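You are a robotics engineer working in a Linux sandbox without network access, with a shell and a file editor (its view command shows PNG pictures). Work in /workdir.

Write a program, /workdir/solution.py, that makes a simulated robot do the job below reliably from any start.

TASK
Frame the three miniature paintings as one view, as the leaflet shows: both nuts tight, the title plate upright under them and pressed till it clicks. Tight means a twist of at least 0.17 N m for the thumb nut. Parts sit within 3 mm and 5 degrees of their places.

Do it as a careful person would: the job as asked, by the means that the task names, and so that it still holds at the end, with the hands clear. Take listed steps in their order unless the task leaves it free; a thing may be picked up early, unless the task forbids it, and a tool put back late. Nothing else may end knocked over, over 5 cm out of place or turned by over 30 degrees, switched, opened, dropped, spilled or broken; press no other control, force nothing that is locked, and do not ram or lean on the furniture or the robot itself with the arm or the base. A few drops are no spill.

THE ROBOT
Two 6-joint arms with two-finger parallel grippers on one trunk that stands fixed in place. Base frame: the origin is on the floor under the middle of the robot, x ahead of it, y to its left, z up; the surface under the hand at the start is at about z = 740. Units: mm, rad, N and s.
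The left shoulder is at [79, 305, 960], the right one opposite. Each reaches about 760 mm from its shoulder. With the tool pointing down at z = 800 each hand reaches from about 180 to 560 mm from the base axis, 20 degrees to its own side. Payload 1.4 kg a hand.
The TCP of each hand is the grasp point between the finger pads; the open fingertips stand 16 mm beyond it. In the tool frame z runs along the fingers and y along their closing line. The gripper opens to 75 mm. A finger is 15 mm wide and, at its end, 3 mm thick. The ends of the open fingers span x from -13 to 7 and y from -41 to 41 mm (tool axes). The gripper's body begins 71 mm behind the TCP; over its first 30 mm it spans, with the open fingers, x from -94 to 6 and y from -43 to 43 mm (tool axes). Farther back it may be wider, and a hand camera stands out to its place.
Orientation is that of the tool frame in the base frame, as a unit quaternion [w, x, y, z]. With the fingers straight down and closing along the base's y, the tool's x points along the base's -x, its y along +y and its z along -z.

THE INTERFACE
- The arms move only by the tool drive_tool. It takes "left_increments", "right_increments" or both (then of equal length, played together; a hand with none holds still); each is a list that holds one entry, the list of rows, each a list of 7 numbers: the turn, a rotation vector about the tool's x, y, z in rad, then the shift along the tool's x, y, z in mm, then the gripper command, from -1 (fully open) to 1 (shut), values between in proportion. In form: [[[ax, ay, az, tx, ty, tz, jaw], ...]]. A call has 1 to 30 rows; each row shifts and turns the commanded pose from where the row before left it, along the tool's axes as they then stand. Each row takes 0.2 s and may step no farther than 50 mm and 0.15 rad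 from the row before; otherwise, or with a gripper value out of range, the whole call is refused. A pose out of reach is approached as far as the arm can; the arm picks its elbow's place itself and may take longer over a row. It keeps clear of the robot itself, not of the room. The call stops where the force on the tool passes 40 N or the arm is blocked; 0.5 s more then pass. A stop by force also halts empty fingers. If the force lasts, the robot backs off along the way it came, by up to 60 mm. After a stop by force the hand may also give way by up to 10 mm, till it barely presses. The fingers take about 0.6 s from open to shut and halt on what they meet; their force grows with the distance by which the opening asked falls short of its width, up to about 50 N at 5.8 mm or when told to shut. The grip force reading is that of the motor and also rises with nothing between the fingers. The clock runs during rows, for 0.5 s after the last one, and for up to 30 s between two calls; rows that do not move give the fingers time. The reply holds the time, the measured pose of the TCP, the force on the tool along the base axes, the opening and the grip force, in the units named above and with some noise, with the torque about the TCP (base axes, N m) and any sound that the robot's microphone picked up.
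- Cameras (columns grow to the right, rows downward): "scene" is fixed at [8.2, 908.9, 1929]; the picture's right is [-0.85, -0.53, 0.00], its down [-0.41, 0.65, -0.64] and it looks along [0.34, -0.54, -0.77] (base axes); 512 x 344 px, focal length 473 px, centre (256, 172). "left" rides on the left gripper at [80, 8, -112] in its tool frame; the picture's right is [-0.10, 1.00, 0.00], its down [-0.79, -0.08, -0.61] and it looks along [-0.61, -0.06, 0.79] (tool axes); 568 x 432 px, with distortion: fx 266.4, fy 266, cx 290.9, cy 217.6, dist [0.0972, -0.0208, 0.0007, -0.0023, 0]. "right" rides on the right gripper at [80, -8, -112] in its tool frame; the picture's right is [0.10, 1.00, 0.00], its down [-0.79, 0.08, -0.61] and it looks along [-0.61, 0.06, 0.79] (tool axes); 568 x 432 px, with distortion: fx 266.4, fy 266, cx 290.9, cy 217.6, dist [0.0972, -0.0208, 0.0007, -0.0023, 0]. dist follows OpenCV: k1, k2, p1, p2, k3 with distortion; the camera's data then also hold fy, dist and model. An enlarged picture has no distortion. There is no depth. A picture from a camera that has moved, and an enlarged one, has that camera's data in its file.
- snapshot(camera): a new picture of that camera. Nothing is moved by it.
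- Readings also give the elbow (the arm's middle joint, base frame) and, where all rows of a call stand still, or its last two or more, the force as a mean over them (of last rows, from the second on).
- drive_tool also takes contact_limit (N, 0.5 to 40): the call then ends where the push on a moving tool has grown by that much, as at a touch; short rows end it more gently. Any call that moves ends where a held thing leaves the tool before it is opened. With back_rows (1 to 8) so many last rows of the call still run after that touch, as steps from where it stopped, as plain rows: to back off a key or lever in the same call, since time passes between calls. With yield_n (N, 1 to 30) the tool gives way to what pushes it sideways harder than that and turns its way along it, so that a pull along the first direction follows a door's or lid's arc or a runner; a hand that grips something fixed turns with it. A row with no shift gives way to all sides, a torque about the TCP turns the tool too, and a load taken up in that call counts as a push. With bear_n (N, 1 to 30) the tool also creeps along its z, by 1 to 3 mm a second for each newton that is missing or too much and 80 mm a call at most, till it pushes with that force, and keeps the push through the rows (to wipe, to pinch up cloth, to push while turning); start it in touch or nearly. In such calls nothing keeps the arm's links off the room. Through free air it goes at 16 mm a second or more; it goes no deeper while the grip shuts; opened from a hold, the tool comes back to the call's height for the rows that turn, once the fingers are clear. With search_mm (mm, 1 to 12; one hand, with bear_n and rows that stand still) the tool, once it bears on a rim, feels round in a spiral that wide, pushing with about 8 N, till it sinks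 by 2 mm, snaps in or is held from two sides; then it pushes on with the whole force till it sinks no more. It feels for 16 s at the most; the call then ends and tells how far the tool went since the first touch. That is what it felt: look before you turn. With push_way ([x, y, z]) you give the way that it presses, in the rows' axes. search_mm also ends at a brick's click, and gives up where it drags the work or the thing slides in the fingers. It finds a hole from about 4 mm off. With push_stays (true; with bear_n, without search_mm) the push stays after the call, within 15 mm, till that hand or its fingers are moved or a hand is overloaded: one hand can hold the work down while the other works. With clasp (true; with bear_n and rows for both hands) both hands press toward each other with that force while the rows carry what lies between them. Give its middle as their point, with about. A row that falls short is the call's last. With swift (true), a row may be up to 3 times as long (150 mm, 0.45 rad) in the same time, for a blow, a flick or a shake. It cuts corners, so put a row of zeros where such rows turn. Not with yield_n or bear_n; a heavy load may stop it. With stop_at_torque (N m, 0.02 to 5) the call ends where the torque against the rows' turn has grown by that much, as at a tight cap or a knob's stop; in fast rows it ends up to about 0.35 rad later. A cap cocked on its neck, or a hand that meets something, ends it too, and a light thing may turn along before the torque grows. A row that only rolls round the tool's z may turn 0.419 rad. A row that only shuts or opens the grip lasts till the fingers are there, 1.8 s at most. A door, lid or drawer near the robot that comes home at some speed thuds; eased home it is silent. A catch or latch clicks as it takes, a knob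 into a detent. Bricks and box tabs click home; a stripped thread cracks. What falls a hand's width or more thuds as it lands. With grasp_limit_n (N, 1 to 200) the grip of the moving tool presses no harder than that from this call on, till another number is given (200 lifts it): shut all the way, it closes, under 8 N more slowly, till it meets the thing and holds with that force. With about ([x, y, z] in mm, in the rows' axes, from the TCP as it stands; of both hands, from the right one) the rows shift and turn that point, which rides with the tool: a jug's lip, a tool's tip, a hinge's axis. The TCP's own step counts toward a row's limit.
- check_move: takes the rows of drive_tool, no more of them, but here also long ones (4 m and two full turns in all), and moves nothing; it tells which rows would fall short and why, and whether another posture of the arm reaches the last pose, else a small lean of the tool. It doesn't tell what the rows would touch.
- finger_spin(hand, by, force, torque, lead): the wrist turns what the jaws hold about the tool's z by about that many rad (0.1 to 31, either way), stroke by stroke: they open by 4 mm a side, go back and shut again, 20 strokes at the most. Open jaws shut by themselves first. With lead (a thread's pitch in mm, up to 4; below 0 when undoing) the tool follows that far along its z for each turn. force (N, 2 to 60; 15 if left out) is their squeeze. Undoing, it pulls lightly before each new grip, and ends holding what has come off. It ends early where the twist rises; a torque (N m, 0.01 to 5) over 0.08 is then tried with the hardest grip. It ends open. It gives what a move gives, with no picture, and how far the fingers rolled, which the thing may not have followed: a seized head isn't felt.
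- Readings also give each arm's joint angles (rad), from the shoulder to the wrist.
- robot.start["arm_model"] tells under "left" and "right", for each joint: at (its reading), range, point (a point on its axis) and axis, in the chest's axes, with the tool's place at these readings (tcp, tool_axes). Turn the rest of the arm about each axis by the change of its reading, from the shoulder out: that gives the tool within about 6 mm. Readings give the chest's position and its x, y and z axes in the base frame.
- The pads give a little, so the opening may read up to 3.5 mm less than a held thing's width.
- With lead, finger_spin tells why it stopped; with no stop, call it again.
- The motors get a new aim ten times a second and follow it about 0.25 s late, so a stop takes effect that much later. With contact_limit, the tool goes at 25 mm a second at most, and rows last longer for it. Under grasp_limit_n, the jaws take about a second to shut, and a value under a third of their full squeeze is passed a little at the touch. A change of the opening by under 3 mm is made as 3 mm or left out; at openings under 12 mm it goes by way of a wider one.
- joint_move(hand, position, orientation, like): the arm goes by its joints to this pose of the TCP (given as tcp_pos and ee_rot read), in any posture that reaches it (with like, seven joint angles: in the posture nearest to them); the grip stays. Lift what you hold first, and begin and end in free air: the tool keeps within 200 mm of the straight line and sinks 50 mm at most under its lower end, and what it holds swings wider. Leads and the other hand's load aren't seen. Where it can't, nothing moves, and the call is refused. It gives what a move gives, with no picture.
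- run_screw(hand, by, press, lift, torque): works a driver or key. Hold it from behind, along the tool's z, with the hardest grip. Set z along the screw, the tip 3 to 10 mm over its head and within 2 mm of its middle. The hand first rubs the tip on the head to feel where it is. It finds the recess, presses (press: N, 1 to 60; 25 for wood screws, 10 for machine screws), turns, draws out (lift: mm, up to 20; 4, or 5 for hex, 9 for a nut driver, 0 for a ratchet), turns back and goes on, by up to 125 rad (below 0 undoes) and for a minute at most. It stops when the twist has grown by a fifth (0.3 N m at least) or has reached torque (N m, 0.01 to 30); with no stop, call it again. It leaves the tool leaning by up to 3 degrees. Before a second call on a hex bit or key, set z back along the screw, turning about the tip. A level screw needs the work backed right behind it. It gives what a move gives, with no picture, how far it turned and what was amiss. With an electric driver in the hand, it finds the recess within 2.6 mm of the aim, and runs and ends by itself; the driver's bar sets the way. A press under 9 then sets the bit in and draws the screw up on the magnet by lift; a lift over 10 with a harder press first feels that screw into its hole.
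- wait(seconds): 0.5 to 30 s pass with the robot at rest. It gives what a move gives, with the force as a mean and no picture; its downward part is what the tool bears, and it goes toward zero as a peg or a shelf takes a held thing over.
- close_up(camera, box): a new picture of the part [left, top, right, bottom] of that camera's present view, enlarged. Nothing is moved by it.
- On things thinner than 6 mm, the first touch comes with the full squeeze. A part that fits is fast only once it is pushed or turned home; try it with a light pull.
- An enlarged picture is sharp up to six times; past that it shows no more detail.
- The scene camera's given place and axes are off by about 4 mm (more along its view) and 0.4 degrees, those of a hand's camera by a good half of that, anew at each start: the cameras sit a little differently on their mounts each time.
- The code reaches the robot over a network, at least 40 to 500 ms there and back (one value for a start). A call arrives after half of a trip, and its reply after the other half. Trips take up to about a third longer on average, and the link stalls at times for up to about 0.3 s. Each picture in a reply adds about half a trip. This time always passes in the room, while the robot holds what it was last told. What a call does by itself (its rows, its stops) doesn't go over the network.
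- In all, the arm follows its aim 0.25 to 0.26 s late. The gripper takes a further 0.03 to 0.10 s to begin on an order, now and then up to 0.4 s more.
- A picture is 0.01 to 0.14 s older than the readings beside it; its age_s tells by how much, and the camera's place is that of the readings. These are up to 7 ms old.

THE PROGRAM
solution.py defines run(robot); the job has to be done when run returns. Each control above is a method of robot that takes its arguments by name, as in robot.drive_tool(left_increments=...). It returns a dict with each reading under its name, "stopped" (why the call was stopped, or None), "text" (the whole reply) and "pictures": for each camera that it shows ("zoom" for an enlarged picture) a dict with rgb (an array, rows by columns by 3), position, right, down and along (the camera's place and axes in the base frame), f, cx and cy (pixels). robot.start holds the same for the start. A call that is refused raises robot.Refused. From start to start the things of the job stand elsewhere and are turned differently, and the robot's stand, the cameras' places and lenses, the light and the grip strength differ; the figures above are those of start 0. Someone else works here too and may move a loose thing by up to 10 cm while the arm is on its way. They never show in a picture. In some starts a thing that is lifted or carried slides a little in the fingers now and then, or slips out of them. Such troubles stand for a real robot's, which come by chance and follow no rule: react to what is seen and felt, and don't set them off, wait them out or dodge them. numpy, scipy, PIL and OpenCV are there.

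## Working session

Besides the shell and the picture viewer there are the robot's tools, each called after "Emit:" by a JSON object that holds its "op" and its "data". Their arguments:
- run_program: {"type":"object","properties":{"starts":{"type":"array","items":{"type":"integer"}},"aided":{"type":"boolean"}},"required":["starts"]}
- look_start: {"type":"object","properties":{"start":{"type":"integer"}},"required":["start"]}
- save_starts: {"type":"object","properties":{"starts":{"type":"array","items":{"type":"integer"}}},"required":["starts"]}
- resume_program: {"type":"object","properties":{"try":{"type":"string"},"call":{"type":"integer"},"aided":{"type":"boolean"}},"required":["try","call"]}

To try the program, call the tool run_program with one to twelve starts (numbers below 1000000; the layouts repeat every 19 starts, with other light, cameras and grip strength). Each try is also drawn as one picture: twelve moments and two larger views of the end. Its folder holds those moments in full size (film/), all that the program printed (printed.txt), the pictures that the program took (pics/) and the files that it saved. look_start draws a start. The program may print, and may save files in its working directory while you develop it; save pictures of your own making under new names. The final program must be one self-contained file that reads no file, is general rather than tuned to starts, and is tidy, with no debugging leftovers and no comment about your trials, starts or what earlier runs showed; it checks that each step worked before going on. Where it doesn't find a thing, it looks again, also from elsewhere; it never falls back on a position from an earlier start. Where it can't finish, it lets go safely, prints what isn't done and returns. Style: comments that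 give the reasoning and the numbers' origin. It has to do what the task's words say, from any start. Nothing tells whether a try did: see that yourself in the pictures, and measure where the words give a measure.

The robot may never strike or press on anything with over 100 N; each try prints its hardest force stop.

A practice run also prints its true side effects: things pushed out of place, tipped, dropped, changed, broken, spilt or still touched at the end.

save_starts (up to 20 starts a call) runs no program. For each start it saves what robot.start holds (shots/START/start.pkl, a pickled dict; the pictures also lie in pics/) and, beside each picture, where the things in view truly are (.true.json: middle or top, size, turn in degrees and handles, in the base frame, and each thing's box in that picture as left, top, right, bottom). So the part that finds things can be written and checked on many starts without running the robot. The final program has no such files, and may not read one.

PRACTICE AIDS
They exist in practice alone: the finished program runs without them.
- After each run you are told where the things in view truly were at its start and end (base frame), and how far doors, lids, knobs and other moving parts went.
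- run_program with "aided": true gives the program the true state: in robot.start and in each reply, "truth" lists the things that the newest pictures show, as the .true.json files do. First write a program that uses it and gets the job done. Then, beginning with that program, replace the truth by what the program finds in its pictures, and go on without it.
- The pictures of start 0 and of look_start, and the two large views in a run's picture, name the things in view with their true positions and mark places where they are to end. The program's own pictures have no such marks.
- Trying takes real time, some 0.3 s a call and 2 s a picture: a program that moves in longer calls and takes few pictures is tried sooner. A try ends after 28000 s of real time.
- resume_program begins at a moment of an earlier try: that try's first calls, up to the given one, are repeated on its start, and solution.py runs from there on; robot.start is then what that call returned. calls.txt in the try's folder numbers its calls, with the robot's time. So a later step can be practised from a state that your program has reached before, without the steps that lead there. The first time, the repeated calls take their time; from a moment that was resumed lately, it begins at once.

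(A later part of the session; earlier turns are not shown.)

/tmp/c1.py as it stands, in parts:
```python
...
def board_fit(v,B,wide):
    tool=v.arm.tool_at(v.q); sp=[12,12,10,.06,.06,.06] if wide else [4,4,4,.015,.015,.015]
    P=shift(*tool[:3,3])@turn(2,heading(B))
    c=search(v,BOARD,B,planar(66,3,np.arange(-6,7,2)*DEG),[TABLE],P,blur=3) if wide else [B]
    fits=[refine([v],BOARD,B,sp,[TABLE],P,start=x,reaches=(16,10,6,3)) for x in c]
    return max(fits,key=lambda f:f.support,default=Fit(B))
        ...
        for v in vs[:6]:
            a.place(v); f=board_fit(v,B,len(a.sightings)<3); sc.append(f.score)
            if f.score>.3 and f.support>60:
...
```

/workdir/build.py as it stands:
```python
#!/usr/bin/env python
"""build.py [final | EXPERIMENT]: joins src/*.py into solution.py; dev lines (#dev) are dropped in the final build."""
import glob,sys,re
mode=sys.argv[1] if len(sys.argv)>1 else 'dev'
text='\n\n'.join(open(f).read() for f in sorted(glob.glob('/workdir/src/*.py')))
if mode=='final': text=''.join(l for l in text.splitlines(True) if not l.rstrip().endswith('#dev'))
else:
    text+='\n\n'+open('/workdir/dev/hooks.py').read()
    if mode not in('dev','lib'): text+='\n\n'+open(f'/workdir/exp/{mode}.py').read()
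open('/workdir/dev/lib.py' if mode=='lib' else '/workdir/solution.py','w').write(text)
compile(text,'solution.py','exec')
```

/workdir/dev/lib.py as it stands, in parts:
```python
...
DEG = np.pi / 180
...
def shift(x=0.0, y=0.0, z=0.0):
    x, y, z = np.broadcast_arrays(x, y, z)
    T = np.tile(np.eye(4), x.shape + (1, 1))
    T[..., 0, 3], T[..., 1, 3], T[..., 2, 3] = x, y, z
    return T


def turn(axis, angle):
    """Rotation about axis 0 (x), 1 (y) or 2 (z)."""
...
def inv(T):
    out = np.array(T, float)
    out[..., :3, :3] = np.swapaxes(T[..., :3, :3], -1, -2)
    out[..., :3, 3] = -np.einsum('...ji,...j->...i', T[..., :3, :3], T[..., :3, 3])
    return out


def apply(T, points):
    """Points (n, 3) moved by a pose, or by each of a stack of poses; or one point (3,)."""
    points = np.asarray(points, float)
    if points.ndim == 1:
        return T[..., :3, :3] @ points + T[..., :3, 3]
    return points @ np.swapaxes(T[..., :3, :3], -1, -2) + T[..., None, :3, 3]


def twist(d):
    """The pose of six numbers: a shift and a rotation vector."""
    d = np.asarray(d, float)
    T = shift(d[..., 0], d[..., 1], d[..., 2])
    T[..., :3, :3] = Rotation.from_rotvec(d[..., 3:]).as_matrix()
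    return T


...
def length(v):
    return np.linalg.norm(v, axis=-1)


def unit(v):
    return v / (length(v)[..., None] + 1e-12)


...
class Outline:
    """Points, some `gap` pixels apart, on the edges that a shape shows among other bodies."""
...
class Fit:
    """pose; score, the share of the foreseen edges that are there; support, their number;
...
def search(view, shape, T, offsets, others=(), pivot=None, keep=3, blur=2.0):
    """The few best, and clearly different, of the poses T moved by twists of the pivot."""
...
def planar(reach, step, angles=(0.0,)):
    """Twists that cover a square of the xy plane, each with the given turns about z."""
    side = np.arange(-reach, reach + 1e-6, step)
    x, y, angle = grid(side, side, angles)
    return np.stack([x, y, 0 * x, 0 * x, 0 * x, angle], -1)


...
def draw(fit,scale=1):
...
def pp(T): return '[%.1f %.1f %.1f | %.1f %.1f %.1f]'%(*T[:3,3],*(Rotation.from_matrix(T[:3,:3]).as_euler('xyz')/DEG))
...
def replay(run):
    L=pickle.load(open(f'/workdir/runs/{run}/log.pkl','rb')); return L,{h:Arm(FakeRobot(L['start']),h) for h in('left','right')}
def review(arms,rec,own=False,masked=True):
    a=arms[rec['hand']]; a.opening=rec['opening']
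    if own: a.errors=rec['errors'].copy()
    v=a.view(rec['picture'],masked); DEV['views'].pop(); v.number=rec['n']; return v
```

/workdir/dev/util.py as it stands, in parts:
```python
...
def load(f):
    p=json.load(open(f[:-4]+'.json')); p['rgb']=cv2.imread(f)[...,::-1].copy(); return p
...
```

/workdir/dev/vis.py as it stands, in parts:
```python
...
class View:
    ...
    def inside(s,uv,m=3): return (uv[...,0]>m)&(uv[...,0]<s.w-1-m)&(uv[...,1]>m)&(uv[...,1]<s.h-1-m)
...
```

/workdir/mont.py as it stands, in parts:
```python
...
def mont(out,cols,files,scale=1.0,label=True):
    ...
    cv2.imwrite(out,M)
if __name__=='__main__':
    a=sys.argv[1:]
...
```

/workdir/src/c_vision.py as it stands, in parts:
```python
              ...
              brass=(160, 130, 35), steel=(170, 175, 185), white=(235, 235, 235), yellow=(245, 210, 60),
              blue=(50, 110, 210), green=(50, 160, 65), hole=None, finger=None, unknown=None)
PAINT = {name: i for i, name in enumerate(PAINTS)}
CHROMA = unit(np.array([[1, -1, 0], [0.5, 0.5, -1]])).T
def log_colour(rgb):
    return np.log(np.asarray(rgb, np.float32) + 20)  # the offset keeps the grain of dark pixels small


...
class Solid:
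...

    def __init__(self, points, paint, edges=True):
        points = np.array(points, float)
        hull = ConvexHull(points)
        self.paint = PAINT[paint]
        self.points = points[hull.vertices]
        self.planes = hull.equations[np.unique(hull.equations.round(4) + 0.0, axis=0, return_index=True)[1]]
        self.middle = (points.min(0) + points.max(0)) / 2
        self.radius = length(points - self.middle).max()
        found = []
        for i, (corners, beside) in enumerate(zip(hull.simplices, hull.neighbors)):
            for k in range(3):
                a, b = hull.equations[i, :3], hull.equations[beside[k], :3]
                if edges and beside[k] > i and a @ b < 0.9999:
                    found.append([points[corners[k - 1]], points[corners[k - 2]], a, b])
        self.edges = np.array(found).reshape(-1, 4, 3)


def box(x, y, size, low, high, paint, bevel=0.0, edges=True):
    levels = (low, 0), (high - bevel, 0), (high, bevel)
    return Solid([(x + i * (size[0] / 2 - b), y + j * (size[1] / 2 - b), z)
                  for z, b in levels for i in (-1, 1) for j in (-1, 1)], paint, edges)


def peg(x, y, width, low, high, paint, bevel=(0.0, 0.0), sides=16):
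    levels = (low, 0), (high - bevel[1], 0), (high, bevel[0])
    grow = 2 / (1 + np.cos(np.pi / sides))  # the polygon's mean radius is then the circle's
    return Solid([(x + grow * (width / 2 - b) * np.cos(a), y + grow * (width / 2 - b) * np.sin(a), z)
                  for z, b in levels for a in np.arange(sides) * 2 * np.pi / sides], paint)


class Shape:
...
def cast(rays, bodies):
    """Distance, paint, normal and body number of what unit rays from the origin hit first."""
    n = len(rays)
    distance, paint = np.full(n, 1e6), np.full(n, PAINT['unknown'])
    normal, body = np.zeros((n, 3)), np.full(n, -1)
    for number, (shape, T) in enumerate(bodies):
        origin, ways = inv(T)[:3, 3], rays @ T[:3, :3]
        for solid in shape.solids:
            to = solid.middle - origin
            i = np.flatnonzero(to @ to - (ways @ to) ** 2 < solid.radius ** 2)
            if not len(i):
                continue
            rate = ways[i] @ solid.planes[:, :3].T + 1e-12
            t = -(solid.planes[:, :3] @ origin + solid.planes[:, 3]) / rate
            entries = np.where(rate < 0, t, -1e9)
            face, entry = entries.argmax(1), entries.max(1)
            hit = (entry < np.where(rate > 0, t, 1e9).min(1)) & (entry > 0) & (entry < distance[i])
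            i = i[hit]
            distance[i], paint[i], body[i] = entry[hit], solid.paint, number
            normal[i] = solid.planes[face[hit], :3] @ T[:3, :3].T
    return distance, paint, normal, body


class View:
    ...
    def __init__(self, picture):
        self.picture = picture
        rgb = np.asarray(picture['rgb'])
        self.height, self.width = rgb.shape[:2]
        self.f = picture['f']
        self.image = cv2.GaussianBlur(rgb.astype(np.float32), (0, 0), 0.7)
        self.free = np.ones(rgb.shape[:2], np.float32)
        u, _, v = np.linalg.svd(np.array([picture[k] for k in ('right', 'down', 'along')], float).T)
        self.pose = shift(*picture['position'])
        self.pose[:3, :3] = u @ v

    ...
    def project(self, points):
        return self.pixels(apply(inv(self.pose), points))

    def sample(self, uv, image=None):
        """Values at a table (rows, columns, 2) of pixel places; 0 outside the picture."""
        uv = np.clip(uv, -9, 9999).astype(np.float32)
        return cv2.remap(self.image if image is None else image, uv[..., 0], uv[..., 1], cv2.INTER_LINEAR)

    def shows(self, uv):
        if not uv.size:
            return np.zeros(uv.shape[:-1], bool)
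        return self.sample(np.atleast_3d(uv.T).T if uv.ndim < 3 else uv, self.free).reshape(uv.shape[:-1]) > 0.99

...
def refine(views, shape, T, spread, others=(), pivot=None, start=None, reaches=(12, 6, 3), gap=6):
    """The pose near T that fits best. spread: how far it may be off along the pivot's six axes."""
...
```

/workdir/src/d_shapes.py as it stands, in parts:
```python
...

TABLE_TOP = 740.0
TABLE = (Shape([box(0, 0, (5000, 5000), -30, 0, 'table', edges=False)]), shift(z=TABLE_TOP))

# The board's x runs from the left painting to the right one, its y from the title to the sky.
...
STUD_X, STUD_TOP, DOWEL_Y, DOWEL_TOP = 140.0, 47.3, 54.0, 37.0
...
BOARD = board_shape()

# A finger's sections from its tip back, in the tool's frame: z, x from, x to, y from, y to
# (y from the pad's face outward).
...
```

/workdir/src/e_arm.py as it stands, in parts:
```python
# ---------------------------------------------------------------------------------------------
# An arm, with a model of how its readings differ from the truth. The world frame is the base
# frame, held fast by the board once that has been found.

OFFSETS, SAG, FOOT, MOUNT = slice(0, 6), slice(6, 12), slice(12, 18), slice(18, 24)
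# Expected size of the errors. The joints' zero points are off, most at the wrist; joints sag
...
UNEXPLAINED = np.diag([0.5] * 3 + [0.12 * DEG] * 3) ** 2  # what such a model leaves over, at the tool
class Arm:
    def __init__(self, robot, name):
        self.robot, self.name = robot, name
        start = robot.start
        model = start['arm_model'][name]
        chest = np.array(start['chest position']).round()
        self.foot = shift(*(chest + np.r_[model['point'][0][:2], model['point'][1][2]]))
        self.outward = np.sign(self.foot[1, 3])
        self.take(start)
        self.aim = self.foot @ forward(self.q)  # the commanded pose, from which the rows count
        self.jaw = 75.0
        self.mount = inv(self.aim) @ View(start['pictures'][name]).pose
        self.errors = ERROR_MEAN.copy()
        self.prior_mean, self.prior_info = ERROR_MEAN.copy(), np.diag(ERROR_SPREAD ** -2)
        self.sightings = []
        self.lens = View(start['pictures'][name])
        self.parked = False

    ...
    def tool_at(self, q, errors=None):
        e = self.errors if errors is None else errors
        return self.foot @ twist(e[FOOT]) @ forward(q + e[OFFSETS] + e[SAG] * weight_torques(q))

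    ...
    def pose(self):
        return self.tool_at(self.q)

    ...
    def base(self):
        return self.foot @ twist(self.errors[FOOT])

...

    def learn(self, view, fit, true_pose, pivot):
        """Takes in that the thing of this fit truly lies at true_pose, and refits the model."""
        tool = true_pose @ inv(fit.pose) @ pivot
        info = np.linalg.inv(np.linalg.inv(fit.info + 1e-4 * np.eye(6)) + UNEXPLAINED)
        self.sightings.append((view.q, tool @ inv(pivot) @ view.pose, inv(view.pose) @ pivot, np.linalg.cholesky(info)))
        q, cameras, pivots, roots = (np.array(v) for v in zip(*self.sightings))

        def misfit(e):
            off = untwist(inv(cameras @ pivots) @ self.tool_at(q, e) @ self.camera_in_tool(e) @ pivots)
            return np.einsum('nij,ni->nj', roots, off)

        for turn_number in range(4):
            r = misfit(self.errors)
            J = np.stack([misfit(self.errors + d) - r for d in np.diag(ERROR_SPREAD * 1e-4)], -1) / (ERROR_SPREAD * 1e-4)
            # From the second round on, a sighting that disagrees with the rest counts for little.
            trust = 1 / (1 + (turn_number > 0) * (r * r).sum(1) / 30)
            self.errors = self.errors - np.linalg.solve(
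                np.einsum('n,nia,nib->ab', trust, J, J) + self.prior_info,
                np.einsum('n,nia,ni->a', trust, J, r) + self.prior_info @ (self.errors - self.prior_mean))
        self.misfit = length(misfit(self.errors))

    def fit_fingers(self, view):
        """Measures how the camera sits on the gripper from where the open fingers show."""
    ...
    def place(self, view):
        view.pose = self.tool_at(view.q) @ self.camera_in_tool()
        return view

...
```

View /workdir/v/a.png

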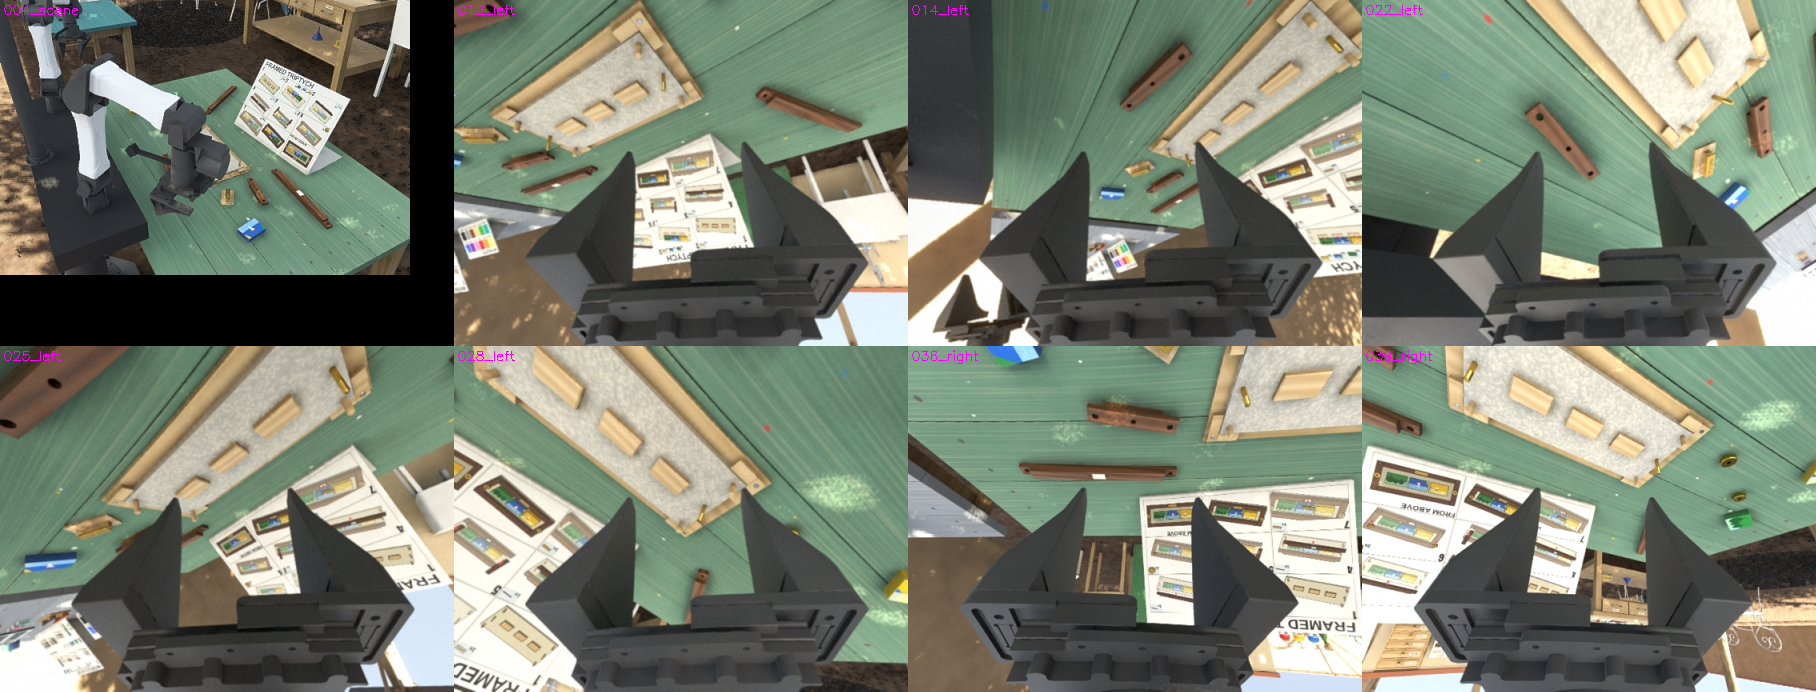

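```bash
cd /workdir; python - <<'E'
s=open('/tmp/c1.py').read()
exec(s[:s.index('OUT={}')])
L,arms=replay('011_start28'); a=arms['left']; B=shift(530,-100,740)@turn(2,-90*DEG); print([t for t in L['start']['truth'] if 'board' in t['name']])
vs=[review(arms,r) for r in L['views'] if r['tag']!='finger']; ims=[]
vs.sort(key=lambda v:-len(Outline(v,BOARD,B,[TABLE],6).uv))
for v in vs[:4]:
    o=Outline(v,BOARD,B,[TABLE],6); ims+=draw(Fit(B,outlines=[o],hits=np.ones(9999)))
    f=board_fit(v,B,True); ims+=draw(f); print(v.arm.name,f.score,pp(f.pose))
mont('v/a.png',4,ims,.8)
E
```

```text
[{'name': 'backing board', 'centre': [530.0, -100.0, 767.0], 'size': [302.0, 130.0, 42.0], 'yaw': -90.0, 'tilt': 0, 'foot_top_z': [746.0, 788.0]}]
left 0.1225234392204397 [519.2 -131.9 721.7 | -6.0 -3.2 -93.6]
right 0.6399986203183333 [528.5 -99.9 737.3 | -0.8 -0.3 -89.2]
right 0.622967821321575 [527.4 -101.3 736.6 | -0.9 -0.6 -89.3]
left 0.34669895543382856 [519.2 -80.7 720.5 | -5.8 1.9 -89.4]
```

```bash
cd /workdir; python - <<'E'
s=open('/tmp/c1.py').read()
s=s.replace("planar(66,3","planar(42,3").replace("""    fits=[refine""","""    if wide:
        for p,w in ((5,0),(-5,0),(0,4),(0,-4),(5,4),(5,-4),(-5,4),(-5,-4)):
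            M=P@turn(0,p*DEG)@turn(1,w*DEG)@inv(P)@B; c+=search(v,BOARD,M,planar(30,3,np.arange(-6,7,3)*DEG),[TABLE],M,keep=1,blur=3)
    fits=[refine""").replace("len(a.sightings)<3","len(a.sightings)<2")
open('/tmp/c1.py','w').write(s)
E
python /tmp/c1.py | cut -c1-150 | tail -8;  python /tmp/c2.py
```

```text
Traceback (most recent call last):
  File "/tmp/c1.py", line 30, in <module>
    print(run[9:],h[0],np.array(sc),'mis',a.misfit.round(1),'off',(e[OFFSETS]/DEG).round(1),'foot',e[FOOT][:3].round(0),(e[FOOT][3:]/DEG).round(1),'dm',(e[MOUNT]-m0)[:3].round(1),'%.0fs'%(time.time()-t))
                                          ^^^^^^^^
AttributeError: 'Arm' object has no attribute 'misfit'
Traceback (most recent call last):
  File "/tmp/c2.py", line 4, in <module>
    LAY=pickle.load(open('dev/layouts.pkl','rb')); CAL=pickle.load(open('/tmp/cal.pkl','rb'))
                                                                   ~~~~^^^^^^^^^^^^^^^^^^^^^
FileNotFoundError: [Errno 2] No such file or directory: '/tmp/cal.pkl'
```

```bash
cd /workdir; python - <<'E'
s=open('/tmp/c1.py').read()
exec(s[:s.index('OUT={}')])
L,arms=replay('011_start28'); a=arms['left']; B=shift(530,-100,740)@turn(2,-90*DEG)
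vs=[review(arms,r) for r in L['views'] if r['tag']!='finger' and r['hand']=='left']; ims=[]
vs.sort(key=lambda v:-len(Outline(v,BOARD,B,[TABLE],6).uv))
for v in vs[:4]:
    o=Outline(v,BOARD,B,[TABLE],6); ims+=draw(Fit(B,outlines=[o],hits=np.ones(9999)))
    f=board_fit(v,B,True); ims+=draw(f); print(v.arm.name,f.score,f.support,pp(f.pose))
mont('v/a.png',4,ims,.8)
E
grep -n "BP=" /tmp/c1.py
```

```text
left 0.15977614293259199 63.17548691554686 [491.9 -116.7 739.6 | -4.7 2.2 -90.3]
left 0.34161458677614276 54.04342762798579 [518.8 -80.9 720.9 | -6.3 1.8 -89.4]
left 0.21267227428325278 65.03518147581869 [503.5 -89.0 730.5 | -4.2 -2.4 -90.8]
left 0.13308085046889723 38.08773940419839 [556.5 -80.7 776.7 | 8.0 2.0 -89.9]
6:BP={s:[t['centre'][:2] for t in LAY[s] if t['name']=='backing board'] for s in LAY}; BP[9]=[(530,-100)]; BP[0]=[(480,0)]
```

View /workdir/v/a.png

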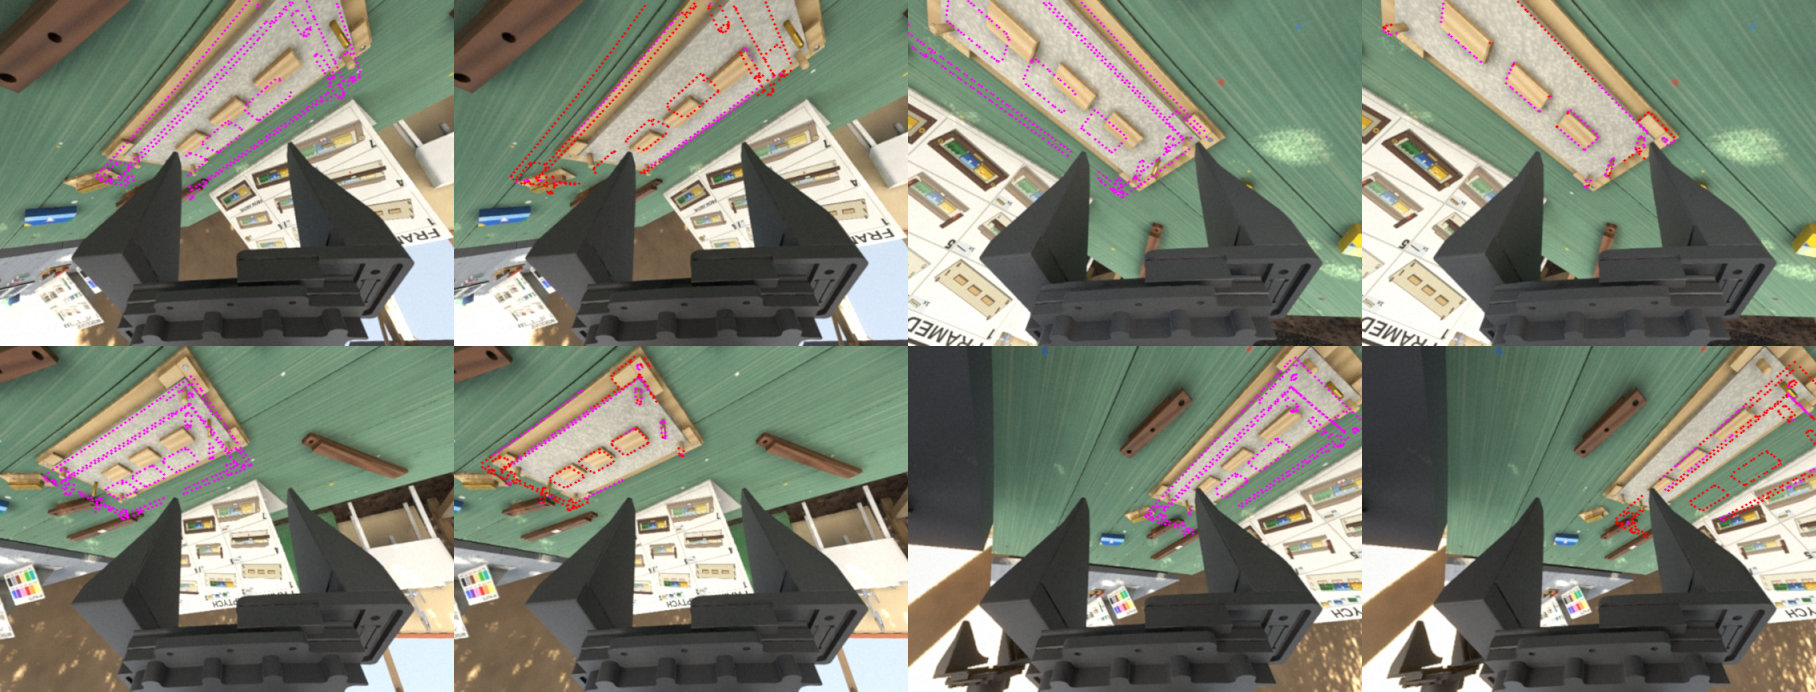

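```bash
cd /workdir; python - <<'E'
s=open('src/c_vision.py').read()
s=s.replace('''of what unit rays from the origin hit first."""''','''of what unit rays from the origin hit first.
    Behind all bodies lies the table."""''').replace("np.full(n, PAINT['unknown'])","np.full(n, PAINT['table'])").replace(", finger=None, unknown=None)",", finger=None)")
s=s.replace("paint, edges=True):\n        points","paint):\n        points").replace("if edges and beside","if beside").replace(", bevel=0.0, edges=True)",", bevel=0.0)").replace("], paint, edges)","], paint)")
open('src/c_vision.py','w').write(s)
s=open('src/d_shapes.py').read()
s=''.join(l for l in s.splitlines(True) if not l.startswith('TABLE = '))
open('src/d_shapes.py','w').write(s)
E
./build.py lib; sed -i 's/\[TABLE\]/[]/g; s/    if wide:/    if 0:/' /tmp/c1.py; python /tmp/c1.py | cut -c1-160 | tail -8;  python /tmp/c2.py
```

```text
Traceback (most recent call last):
  File "/tmp/c1.py", line 30, in <module>
    print(run[9:],h[0],np.array(sc),'mis',a.misfit.round(1),'off',(e[OFFSETS]/DEG).round(1),'foot',e[FOOT][:3].round(0),(e[FOOT][3:]/DEG).round(1),'dm',(e[MOUNT]-m0)[:3].round(1),'%.0fs'%(time.time()-t))
                                          ^^^^^^^^
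AttributeError: 'Arm' object has no attribute 'misfit'
Traceback (most recent call last):
  File "/tmp/c2.py", line 4, in <module>
    LAY=pickle.load(open('dev/layouts.pkl','rb')); CAL=pickle.load(open('/tmp/cal.pkl','rb'))
                                                                   ~~~~^^^^^^^^^^^^^^^^^^^^^
FileNotFoundError: [Errno 2] No such file or directory: '/tmp/cal.pkl'
```

```bash
cd /workdir; python - <<'E'
s=open('/tmp/c1.py').read()
exec(s[:s.index('OUT={}')])
L,arms=replay('011_start19'); a=arms['left']; B=shift(480,0,740)@turn(2,-90*DEG)
vs=[review(arms,r) for r in L['views'] if r['tag']!='finger' and r['hand']=='left']; ims=[]
vs.sort(key=lambda v:-len(Outline(v,BOARD,B,[],6).uv))
for v in vs[:4]:
    o=Outline(v,BOARD,B,[],6); ims+=draw(Fit(B,outlines=[o],hits=np.ones(9999)))
    f=board_fit(v,B,True); ims+=draw(f); print(v.arm.name,f.score,f.support,pp(f.pose))
mont('v/a.png',4,ims,.8)
E
```

```text
left 0.1297501673653256 52.39311758211848 [503.7 -8.9 747.7 | 0.4 -2.2 -86.5]
left 0.08104168701299364 33.74575847221055 [509.4 -8.8 747.6 | 1.1 -3.1 -89.0]
left 0.14000212748028357 47.85272717276092 [489.1 -11.3 747.1 | 1.3 -3.3 -86.4]
left 0.14912171413519515 43.096175385071405 [482.7 -1.8 752.9 | -0.0 -2.1 -86.2]
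```

```bash
cd /workdir; sed -i 's/BP\[0\]=\[(480,0)\]/BP[0]=[(580,0)]/' /tmp/c1.py; python /tmp/c1.py | cut -c1-160 | sed -n '1,2p;15,20p';  python /tmp/c2.py
```

```text
start19 l [0.54 0.5  0.5  0.49 0.5  0.61] mis [1.4 1.9 0.9 1.3 1.1 1.3] off [-0.   0.3 -0.2  2.6 -0.  -3.7] foot [10. -2. -2.] [ 0.1 -1.   0.1] dm [-0.3 -0.  -0
start19 r [0.59 0.61 0.63 0.65 0.57 0.56] mis [1.5 0.9 3.4 2.6 1.  1.3] off [ 0.   0.5 -0.1 -2.3  0.1 -0.9] foot [-11.  -1.   2.] [-0.2 -1.1 -0.1] dm [-1.1  0.1
start26 l [0.57 0.56 0.65 0.55 0.65 0.57] mis [2.4 1.5 2.  1.6 2.  1.4] off [-0.   0.4 -0.3 -4.2 -0.7  1.9] foot [-19.   4.   4.] [ 0.1 -0.6  0.1] dm [-0.5 -0. 
start26 r [0.6  0.68 0.74 0.68 0.72 0.59] mis [2.6 0.8 1.6 1.3 2.3 1.7] off [ 0.   0.3  0.5  2.3  1.1 -1.5] foot [13. -3. -0.] [-0.2 -0.7 -0.3] dm [-0.7  1.1  0
start27 l [0.6  0.57 0.53 0.56 0.65 0.51] mis [1.4 2.7 1.5 1.7 1.5 1.6] off [-0.   0.5 -0.3 -0.5  0.9 -0.8] foot [-2.  0. -0.] [-0.1 -1.  -0.4] dm [-0.5  0.  -0
start27 r [0.58 0.58 0.53 0.64 0.63 0.49] mis [1.7 0.6 0.7 1.8 2.2 1.1] off [ 0.   0.5  0.2 -1.7  1.   1.5] foot [-7. -1. -4.] [-0.3 -1.4 -0.3] dm [-0.   0.9  0
start28 l [0.55 0.58 0.54 0.52 0.58 0.47] mis [2.5 1.  1.1 2.  2.6 1.7] off [-0.   0.2 -0.2 -5.6  2.  -0.5] foot [-24.   1.   3.] [-0.1 -0.6 -0.8] dm [ 0.2 -0.4
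start28 r [0.64 0.63 0.69 0.58 0.7  0.57] mis [0.9 0.9 2.6 1.8 1.7 1.9] off [-0.   0.9 -0.5 -0.6  0.  -0.4] foot [-5. -0.  1.] [-0.1 -0.7 -0.3] dm [-1.1 -0.2  0
{'table': array([0., 0.]), 'wood': array([0.31, 0.28]), 'card': array([0.23, 0.04]), 'rail': array([0.51, 0.35]), 'brass': array([0.35, 0.9 ]), 'steel': array([ 0.2 , -0.05]), 'white': array([0.22, 0.  ]), 'yellow': array([0.32, 0.92]), 'blue': array([-0.22, -0.71]), 'green': array([-0.45,  0.23]), 'hole': array([nan, nan]), 'finger': array([nan, nan])} [-0.22 -0.  ]
```

View /workdir/v/a.png

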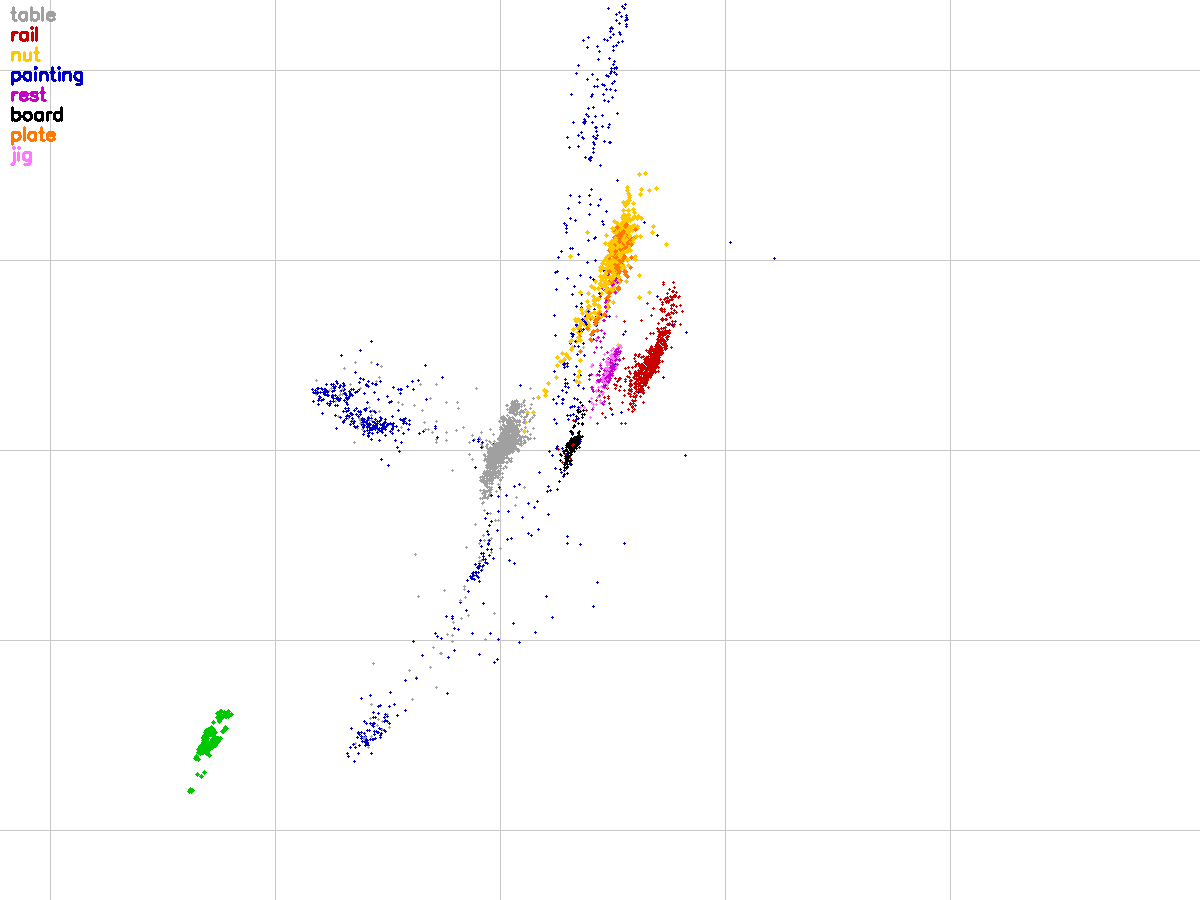

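```bash
cd /workdir; python - <<'E'
s=open('src/e_arm.py').read()
s=s.replace('''# An arm, with a model of how its readings differ from the truth. The world frame is the base
# frame, held fast by the board once that has been found.''','''# An arm, with a model of how its readings differ from the truth. The world frame is the
# board's: its origin on the table under the board's middle, x to the right, y away from the robot.''')
s=s.replace('''        self.outward =''','''        self.stand = turn(2, np.pi / 2) @ shift(-500, 0, -TABLE_HEIGHT) @ self.foot  # until the board is found
        self.outward =''')
s=s.replace("return self.foot @ twist(e[FOOT])","return self.stand @ twist(e[FOOT])").replace("return self.foot @ twist(self.errors[FOOT])","return self.stand @ twist(self.errors[FOOT])")
s=s.replace("OFFSETS, SAG,","TABLE_HEIGHT = 740.0\nOFFSETS, SAG,")
s=s.replace('''    def learn(self, view, fit, true_pose, pivot):
        """Takes in that the thing of this fit truly lies at true_pose, and refits the model."""
        tool = true_pose @ inv(fit.pose) @ pivot
        info = np.linalg.inv(np.linalg.inv(fit.info + 1e-4 * np.eye(6)) + UNEXPLAINED)
        self.sightings.append((view.q, tool @ inv(pivot) @ view.pose, inv(view.pose) @ pivot, np.linalg.cholesky(info)))
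''','''    def learn(self, view, fit, pivot):
        """Takes in a fit of the board, which truly lies at the origin, and refits the model."""
        info = np.linalg.inv(np.linalg.inv(fit.info + 1e-4 * np.eye(6)) + UNEXPLAINED)
        self.sightings.append((view.q, inv(fit.pose) @ view.pose, inv(view.pose) @ pivot, np.linalg.cholesky(info)))
''')
open('src/e_arm.py','w').write(s)
s=open('src/d_shapes.py').read()
s=s.replace("TABLE_TOP = 740.0\n\n","")
s=s.replace("# A finger's sections",'''RAIL_WIDTH, RAIL_HEIGHT, LAP = 22.0, 20.0, 10.0


def hole(x, width, z):
    return peg(x, 0, width, z - 0.5, z + 0.05, 'hole')


def long_rail(marked):
    solids = [box(0, 0, (302, RAIL_WIDTH), 0, LAP, 'rail'), box(0, 0, (258, RAIL_WIDTH), LAP, RAIL_HEIGHT, 'rail')]
    solids += [hole(i * STUD_X, 9, LAP) for i in (-1, 1)]
    if marked:
        solids += [box(0, 0, (24, 15), 19.5, RAIL_HEIGHT + 0.1, 'white')] + [hole(x, 5, RAIL_HEIGHT) for x in (-17, 17)]
    return Shape(solids)


PLAIN_RAIL, MARKED_RAIL = long_rail(False), long_rail(True)
SHORT_RAIL = Shape([box(0, 0, (130, RAIL_WIDTH), LAP, RAIL_HEIGHT, 'rail'), box(0, 0, (86, RAIL_WIDTH), 0, LAP, 'rail'),
                    hole(0, 6.8, RAIL_HEIGHT)] + [hole(j * DOWEL_Y, 9, RAIL_HEIGHT) for j in (-1, 1)])
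PAINTINGS = {paint: Shape([box(0, 0, (70, 50), 0, 16, paint)]) for paint in ('yellow', 'blue', 'green')}
NUT = Shape([peg(0, 0, 24, 0, 14, 'brass', sides=24), hole(0, 6, 14)])
PLATE = Shape([box(0, 0, (48, 15), 6, 10, 'brass')] + [peg(x, 0, 4, 0, 6, 'brass') for x in (-17, 17)])
REST = Shape([box(0, 0, (70, 40), 0, 6, 'wood'), box(0, 0, (54, 14), 6, 16, 'wood')])

# A finger's sections''')
open('src/d_shapes.py','w').write(s)
E
cat > src/f_table.py <<'E'
# ---------------------------------------------------------------------------------------------
# A map of the table's colours, from any number of views, in which things are looked for.

# Each colour's log-chroma less the table's in the same picture: middle (u, v) and spread (u, v).
# v runs from blue to yellow; u runs from green to red, sheared so that sun and shade share it.
COLOURS = dict(table=(0, 0, 0.04, 0.09), card=(0.16, 0, 0.035, 0.08), wood=(0.18, 0.21, 0.035, 0.08),
               rail=(0.27, 0.23, 0.045, 0.13), brass=(0.11, 0.5, 0.05, 0.14), yellow=(-0.03, 0.9, 0.08, 0.28),
               blue=(-0.03, -0.6, 0.08, 0.22), green=(-0.34, 0.1, 0.11, 0.11))
COLOUR = {name: i for i, name in enumerate(COLOURS)}
TABLE_CHROMA = np.array([-0.16, 0.03])  # before a camera's colour cast, which adds up to 0.1


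def shear(rgb):
    return log_colour(rgb) @ (CHROMA @ [[1, 0], [-0.3, 1]]).astype(np.float32)


def colour_shares(view, rgb):
    """How much each of these colours from a view belongs to each entry of COLOURS."""
    if view.table_chroma is None:
        all_over = shear(view.image[::4, ::4][view.free[::4, ::4] > 0])
        view.table_chroma = TABLE_CHROMA
        for spread in (0.06, 0.12), (0.04, 0.08), (0.03, 0.06):
            weight = np.exp(-0.5 * (((all_over - view.table_chroma) / spread) ** 2).sum(1))
            view.table_chroma = (weight @ all_over + 30 * view.table_chroma) / (weight.sum() + 30)
    table = np.array(list(COLOURS.values()), np.float32)
    off = (((shear(rgb) - view.table_chroma.astype(np.float32))[..., None, :] - table[:, :2]) / table[:, 2:]) ** 2
    share = np.exp(-0.5 * off.sum(-1))
    return share / (share.sum(-1, keepdims=True) + 0.01)


class TableMap:
    CELL = 2.5

    def __init__(self, views, middle=(0, 50), reach=(800, 470), height=12.0):
        self.origin = np.subtract(middle, reach)
        x, y = np.meshgrid(*(o + np.arange(0, 2 * r, self.CELL) for o, r in zip(self.origin, reach)))
        self.places = np.stack([x, y, 0 * x + height], -1)
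        self.weight, shares = np.zeros(x.shape, np.float32), np.zeros(x.shape + (len(COLOURS),), np.float32)
        for view in views:
            ray = self.places - view.pose[:3, 3]
            steep = -ray[..., 2] / length(ray)
            uv = view.project(self.places)
            seen = view.shows(uv) & (steep > 0.3) & (unit(ray) @ view.pose[:3, 2] > 0.5)
            # Steep and near views count most: in slanting ones a thing's height smears it.
            weight = (steep ** 3 * np.minimum(view.f / length(ray), 1.2))[seen] ** 2
            shares[seen] += weight[:, None] * colour_shares(view, view.sample(uv)[seen])
            self.weight[seen] += weight
        self.seen = (self.weight > 0).astype(np.float32)
        self.shares = shares / (self.weight[..., None] + 1e-12)

    def share(self, *names):
        return sum(self.shares[..., COLOUR[n]] for n in names)

    def covered(self, shape, T, margin=0.0):
        local = apply(inv(T), self.places)[..., :2]
        return ((local > shape.low[:2] - margin) & (local < shape.high[:2] + margin)).all(-1)

    def match(self, inside, ground, size, angles, keep=2):
        """Scores and poses of rectangles that are `inside` within and have `ground` around them."""
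        rows, columns = np.nonzero(cv2.blur(inside, (3, 3)) > 0.4)
        if not len(rows):
            return []
        half = int((np.hypot(*size) / 2 + 24) / self.CELL)
        crop = np.s_[max(rows.min() - half, 0):rows.max() + half, max(columns.min() - half, 0):columns.max() + half]
        x, y = np.meshgrid(*[np.arange(-half, half + 1) * self.CELL] * 2)
        best, best_angle = np.zeros(inside[crop].shape, np.float32), np.zeros(inside[crop].shape)

        def mean(values, mask):
            # What has not been seen counts as a third of a miss.
            total, seen = (cv2.filter2D(v[crop], -1, (mask / mask.sum()).astype(np.float32),
                                        borderType=cv2.BORDER_CONSTANT) for v in (values, self.seen))
            return total / (seen + (1 - seen) / 3)

        for angle in angles:
            c, s = np.cos(angle), np.sin(angle)
            out = np.maximum(abs(c * x + s * y) - size[0] / 2, abs(c * y - s * x) - size[1] / 2)
            score = mean(inside, out < 0) * np.minimum(mean(ground, (out > 4) & (out < 18)) / 0.9, 1.05)
            best_angle[score > best] = angle
            best = np.maximum(best, score)
        found, places = [], self.places[crop]
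        for _ in range(keep):
            k = np.unravel_index(best.argmax(), best.shape)
            found.append((best[k], shift(*places[k][:2]) @ turn(2, best_angle[k])))
            local = abs(apply(inv(found[-1][1]), places)[..., :2])
            best[(local < np.array(size) * [0.8, 0.9]).all(-1)] = 0
        return found
E
sed -i 's/        self.pose = shift(\*picture/        self.table_chroma = None\n        self.pose = shift(*picture/' src/c_vision.py
./build.py lib; cat > /tmp/c3.py <<'E'
import sys; sys.path.insert(0,'/workdir/dev')
from geom2 import *
import glob,lib
lib.show_fit=lambda *a:None
LAY=pickle.load(open('dev/layouts.pkl','rb'))
BP={s:[t['centre'][:2] for t in LAY[s] if t['name']=='backing board'] for s in LAY}; BP[9]=[(530,-100)]; BP[0]=[(580,0)]
I=np.eye(4)
def board_fit(v,wide):
    tool=v.arm.tool_at(v.q); sp=[15,15,15,.07,.07,.07]
    c=search(v,BOARD,I,planar(24,3,np.arange(-6,7,2)*DEG),blur=3) if wide else [I]
    fits=[refine([v],BOARD,I,sp,pivot=tool,start=x,reaches=(20,14,10,6,3)) for x in c]
    return max(fits,key=lambda f:f.support,default=Fit(I))
def calibrate(run):
    L,arms=replay(run); ALL=[]
    for h,a in arms.items():
        t=time.time(); recs=[r for r in L['views'] if r['hand']==h]
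        a.fit_fingers(review(arms,[r for r in recs if r['tag']=='finger'][0],masked=False))
        vs=[review(arms,r) for r in recs if r['tag']!='finger']
        M=TableMap([v for v,r in zip(vs,[r for r in recs if r['tag']!='finger']) if r['tag']=='survey'],(50,0),(500,300),8)
        g=M.match(M.share('card','wood'),M.share('table'),(342,170),np.arange(-24,25,4)*DEG,2)
        a.stand=inv(g[0][1])@a.stand
        for v in vs: a.place(v)
        vs.sort(key=lambda v:-len(Outline(v,BOARD,I,[],6).uv)); sc=[]
        for v in vs[:6]:
            a.place(v); f=board_fit(v,len(a.sightings)<2); sc.append(f.score)
            if f.score>.3 and f.support>60: a.learn(v,f,a.tool_at(v.q))
        print(run[9:],h[0],'%.2f %.2f'%(g[0][0],g[1][0]),np.array(sc),'mis',a.misfit.round(1),pp(a.foot@inv(a.base)),'%.0fs'%(time.time()-t))
        ALL+=[a.place(v) for v in vs]
    return L,arms,ALL
if __name__=='__main__':
  OUT={}
  for run in sorted(glob.glob('runs/%s_*'%sys.argv[1])):
    L,arms,vs=calibrate(run[5:])
    for h,a in arms.items(): OUT[run[5:],h]=(a.stand,a.errors.copy())
  pickle.dump(OUT,open('/tmp/cal%s.pkl'%sys.argv[1],'wb'))
E
python /tmp/c3.py 011
```

```text
19 l 0.63 0.25 [0.54 0.5  0.51 0.49 0.5  0.52] mis [1.8 1.6 0.8 1.3 2.1 1.5] [566.4 1.1 732.9 | -0.9 -0.1 -90.2] 1s
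19 r 0.84 0.37 [0.6  0.61 0.62 0.64 0.57 0.57] mis [1.5 0.9 3.4 2.5 1.  1.4] [586.2 2.8 729.2 | -1.0 0.2 -89.9] 1s
20 l 0.82 0.42 [0.54 0.53 0.52 0.63 0.62 0.53] mis [2.3 1.  1.8 2.4 1.8 1.8] [477.3 -147.3 736.3 | -0.2 0.0 -89.6] 1s
20 r 0.89 0.41 [0.67 0.57 0.65 0.57 0.7  0.71] mis [1.3 1.7 1.2 1.9 2.3 2. ] [474.9 -147.1 732.6 | -0.9 0.2 -89.6] 1s
21 l 0.78 0.40 [0.58 0.61 0.62 0.59 0.63 0.5 ] mis [1.7 2.8 1.3 1.1 1.8 1.4] [543.5 -89.2 729.8 | -1.0 0.2 -89.3] 1s
21 r 0.72 0.31 [0.53 0.5  0.55 0.6  0.47 0.44] mis [1.2 1.3 1.4 0.8 1.2 2. ] [524.8 -101.3 729.8 | -1.2 0.2 -90.1] 1s
22 l 0.63 0.37 [0.52 0.58 0.51 0.5  0.62 0.51] mis [2.4 1.2 1.4 1.2 1.8 1.2] [470.9 -196.3 734.3 | -0.8 -0.0 -89.4] 1s
22 r 0.65 0.41 [0.65 0.7  0.73 0.72 0.58 0.6 ] mis [0.9 1.4 1.2 0.8 2.2 1.6] [459.8 -207.3 735.4 | -1.0 0.2 -90.5] 1s
23 l 0.57 0.23 [0.37 0.57 0.52 0.61 0.51 0.52] mis [28.5  1.4  1.4  1.4  1.4  1.1] [510.8 -203.9 738.2 | -0.5 -0.1 -90.2] 1s
23 r 0.77 0.37 [0.65 0.66 0.72 0.67 0.58 0.73] mis [1.3 0.9 2.5 0.8 3.  2.4] [527.8 -204.4 737.5 | -0.2 0.2 -90.3] 1s
24 l 0.74 0.43 [0.53 0.54 0.59 0.62 0.54 0.43] mis [1.8 0.8 2.5 1.5 1.9 1.1] [540.2 -89.8 733.0 | -0.4 0.1 -88.9] 1s
24 r 0.70 0.43 [0.57 0.53 0.58 0.59 0.45 0.51] mis [1.5 1.5 2.4 2.5 1.9 1.9] [531.5 -104.2 732.4 | -0.5 0.1 -90.1] 1s
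25 l 0.78 0.49 [0.57 0.58 0.61 0.56 0.7  0.53] mis [0.9 1.7 1.5 1.  2.3 1.2] [487.3 -54.6 729.8 | -0.9 0.0 -90.2] 1s
25 r 0.91 0.47 [0.64 0.63 0.55 0.59 0.69 0.56] mis [1.6 1.4 1.8 1.4 2.8 2.7] [478.5 -46.7 732.0 | -0.7 0.1 -89.6] 1s
26 l 0.72 0.47 [0.57 0.55 0.56 0.64 0.65 0.58] mis [2.4 1.2 1.4 1.9 2.1 1.6] [494.9 -205.2 732.9 | -0.6 -0.2 -90.1] 1s
26 r 0.67 0.43 [0.68 0.73 0.59 0.68 0.73 0.59] mis [0.9 1.6 2.6 1.3 2.3 1.8] [463.6 -193.4 735.6 | -0.7 0.2 -89.7] 1s
27 l 0.86 0.39 [0.53 0.6  0.57 0.56 0.65 0.53] mis [1.5 1.4 2.8 1.6 1.6 1.7] [530.5 -46.3 731.1 | -1.0 0.1 -89.6] 1s
27 r 0.90 0.42 [0.57 0.57 0.64 0.53 0.63 0.51] mis [1.9 1.  1.6 0.7 2.1 2.7] [531.1 -45.4 734.6 | -1.3 0.3 -89.7] 1s
28 l 0.73 0.49 [0.53 0.57 0.55 0.54 0.58 0.47] mis [2.1 0.9 2.6 1.3 2.6 1.8] [556.6 -93.8 731.1 | -0.5 0.0 -89.2] 1s
28 r 0.92 0.41 [0.65 0.63 0.69 0.69 0.58 0.56] mis [0.9 0.9 2.7 1.7 1.7 1.9] [530.8 -97.4 734.0 | -0.7 0.1 -89.7] 1s
```

Emit:
{"op": "run_program", "data": {"starts": [31,33], "aided": true}}

```text
start 31: the program ran to its end; ended at 76 s after 47 calls; force stops 0; side effects: none; picture: runs/012_start31/film.png
truly, at the start (base frame, mm): miniature painting middle [361.0, 202.0, 748.0], turned 139.0 degrees; miniature painting middle [376.0, -240.0, 748.0], turned -46.0 degrees; miniature painting middle [515.0, 79.0, 748.0], turned 87.0 degrees; marked long frame rail middle [730.0, -525.0, 750.0], turned -121.0 degrees; long frame rail middle [756.0, 267.0, 750.0], turned 113.0 degrees; short frame rail middle [603.0, 245.0, 750.0], turned 163.0 degrees; short frame rail middle [545.0, -405.0, 750.0], turned 88.0 degrees; thumb nut middle [511.0, 331.0, 747.0], turned 50.0 degrees; thumb nut middle [413.0, 345.0, 747.0], turned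 -32.0 degrees; title plate middle [537.0, -527.0, 755.0], turned -128.0 degrees; backing board middle [530.0, -150.0, 767.0], turned -90.0 degrees
truly, at the end (base frame, mm): miniature painting middle [361.0, 202.0, 748.0], turned 139.0 degrees; miniature painting middle [376.0, -240.0, 748.0], turned -46.0 degrees; miniature painting middle [515.0, 79.0, 748.0], turned 87.0 degrees; marked long frame rail middle [730.0, -525.0, 750.0], turned -121.0 degrees; long frame rail middle [756.0, 267.0, 750.0], turned 113.0 degrees; short frame rail middle [603.0, 245.0, 750.0], turned 163.0 degrees; short frame rail middle [545.0, -405.0, 750.0], turned 88.0 degrees; thumb nut middle [413.0, 345.0, 747.0], turned -32.0 degrees; title plate middle [537.0, -527.0, 755.0], turned -128.0 degrees; plate rest middle [537.0, -527.0, 748.0], turned -128.0 degrees

start 33: the program ran to its end; ended at 84 s after 47 calls; force stops 0; side effects: none; picture: runs/012_start33/film.png
truly, at the start (base frame, mm): miniature painting middle [568.0, 374.0, 748.0], turned 163.0 degrees; miniature painting middle [517.0, -219.0, 748.0], turned -153.0 degrees; miniature painting middle [380.0, -80.0, 748.0], turned -151.0 degrees; marked long frame rail middle [702.0, -407.0, 750.0], turned 84.0 degrees; long frame rail middle [713.0, 401.0, 750.0], turned 121.0 degrees; short frame rail middle [674.0, 3.0, 750.0], turned 87.0 degrees; short frame rail middle [328.0, -254.0, 750.0], turned 70.0 degrees; thumb nut middle [388.0, 169.0, 747.0], turned -34.0 degrees; thumb nut middle [536.0, 236.0, 747.0], turned 33.0 degrees; title plate middle [488.0, -317.0, 755.0], turned -107.0 degrees; plate rest middle [488.0, -317.0, 748.0], turned -107.0 degrees
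truly, at the end (base frame, mm): miniature painting middle [568.0, 374.0, 748.0], turned 163.0 degrees; miniature painting middle [517.0, -219.0, 748.0], turned -153.0 degrees; miniature painting middle [380.0, -80.0, 748.0], turned -151.0 degrees; marked long frame rail middle [702.0, -407.0, 750.0], turned 84.0 degrees; long frame rail middle [713.0, 401.0, 750.0], turned 121.0 degrees; short frame rail middle [674.0, 3.0, 750.0], turned 87.0 degrees; short frame rail middle [328.0, -254.0, 750.0], turned 70.0 degrees; thumb nut middle [388.0, 169.0, 747.0], turned -34.0 degrees; thumb nut middle [536.0, 236.0, 747.0], turned 33.0 degrees; title plate middle [488.0, -317.0, 755.0], turned -107.0 degrees; plate rest middle [488.0, -317.0, 748.0], turned -107.0 degrees
```

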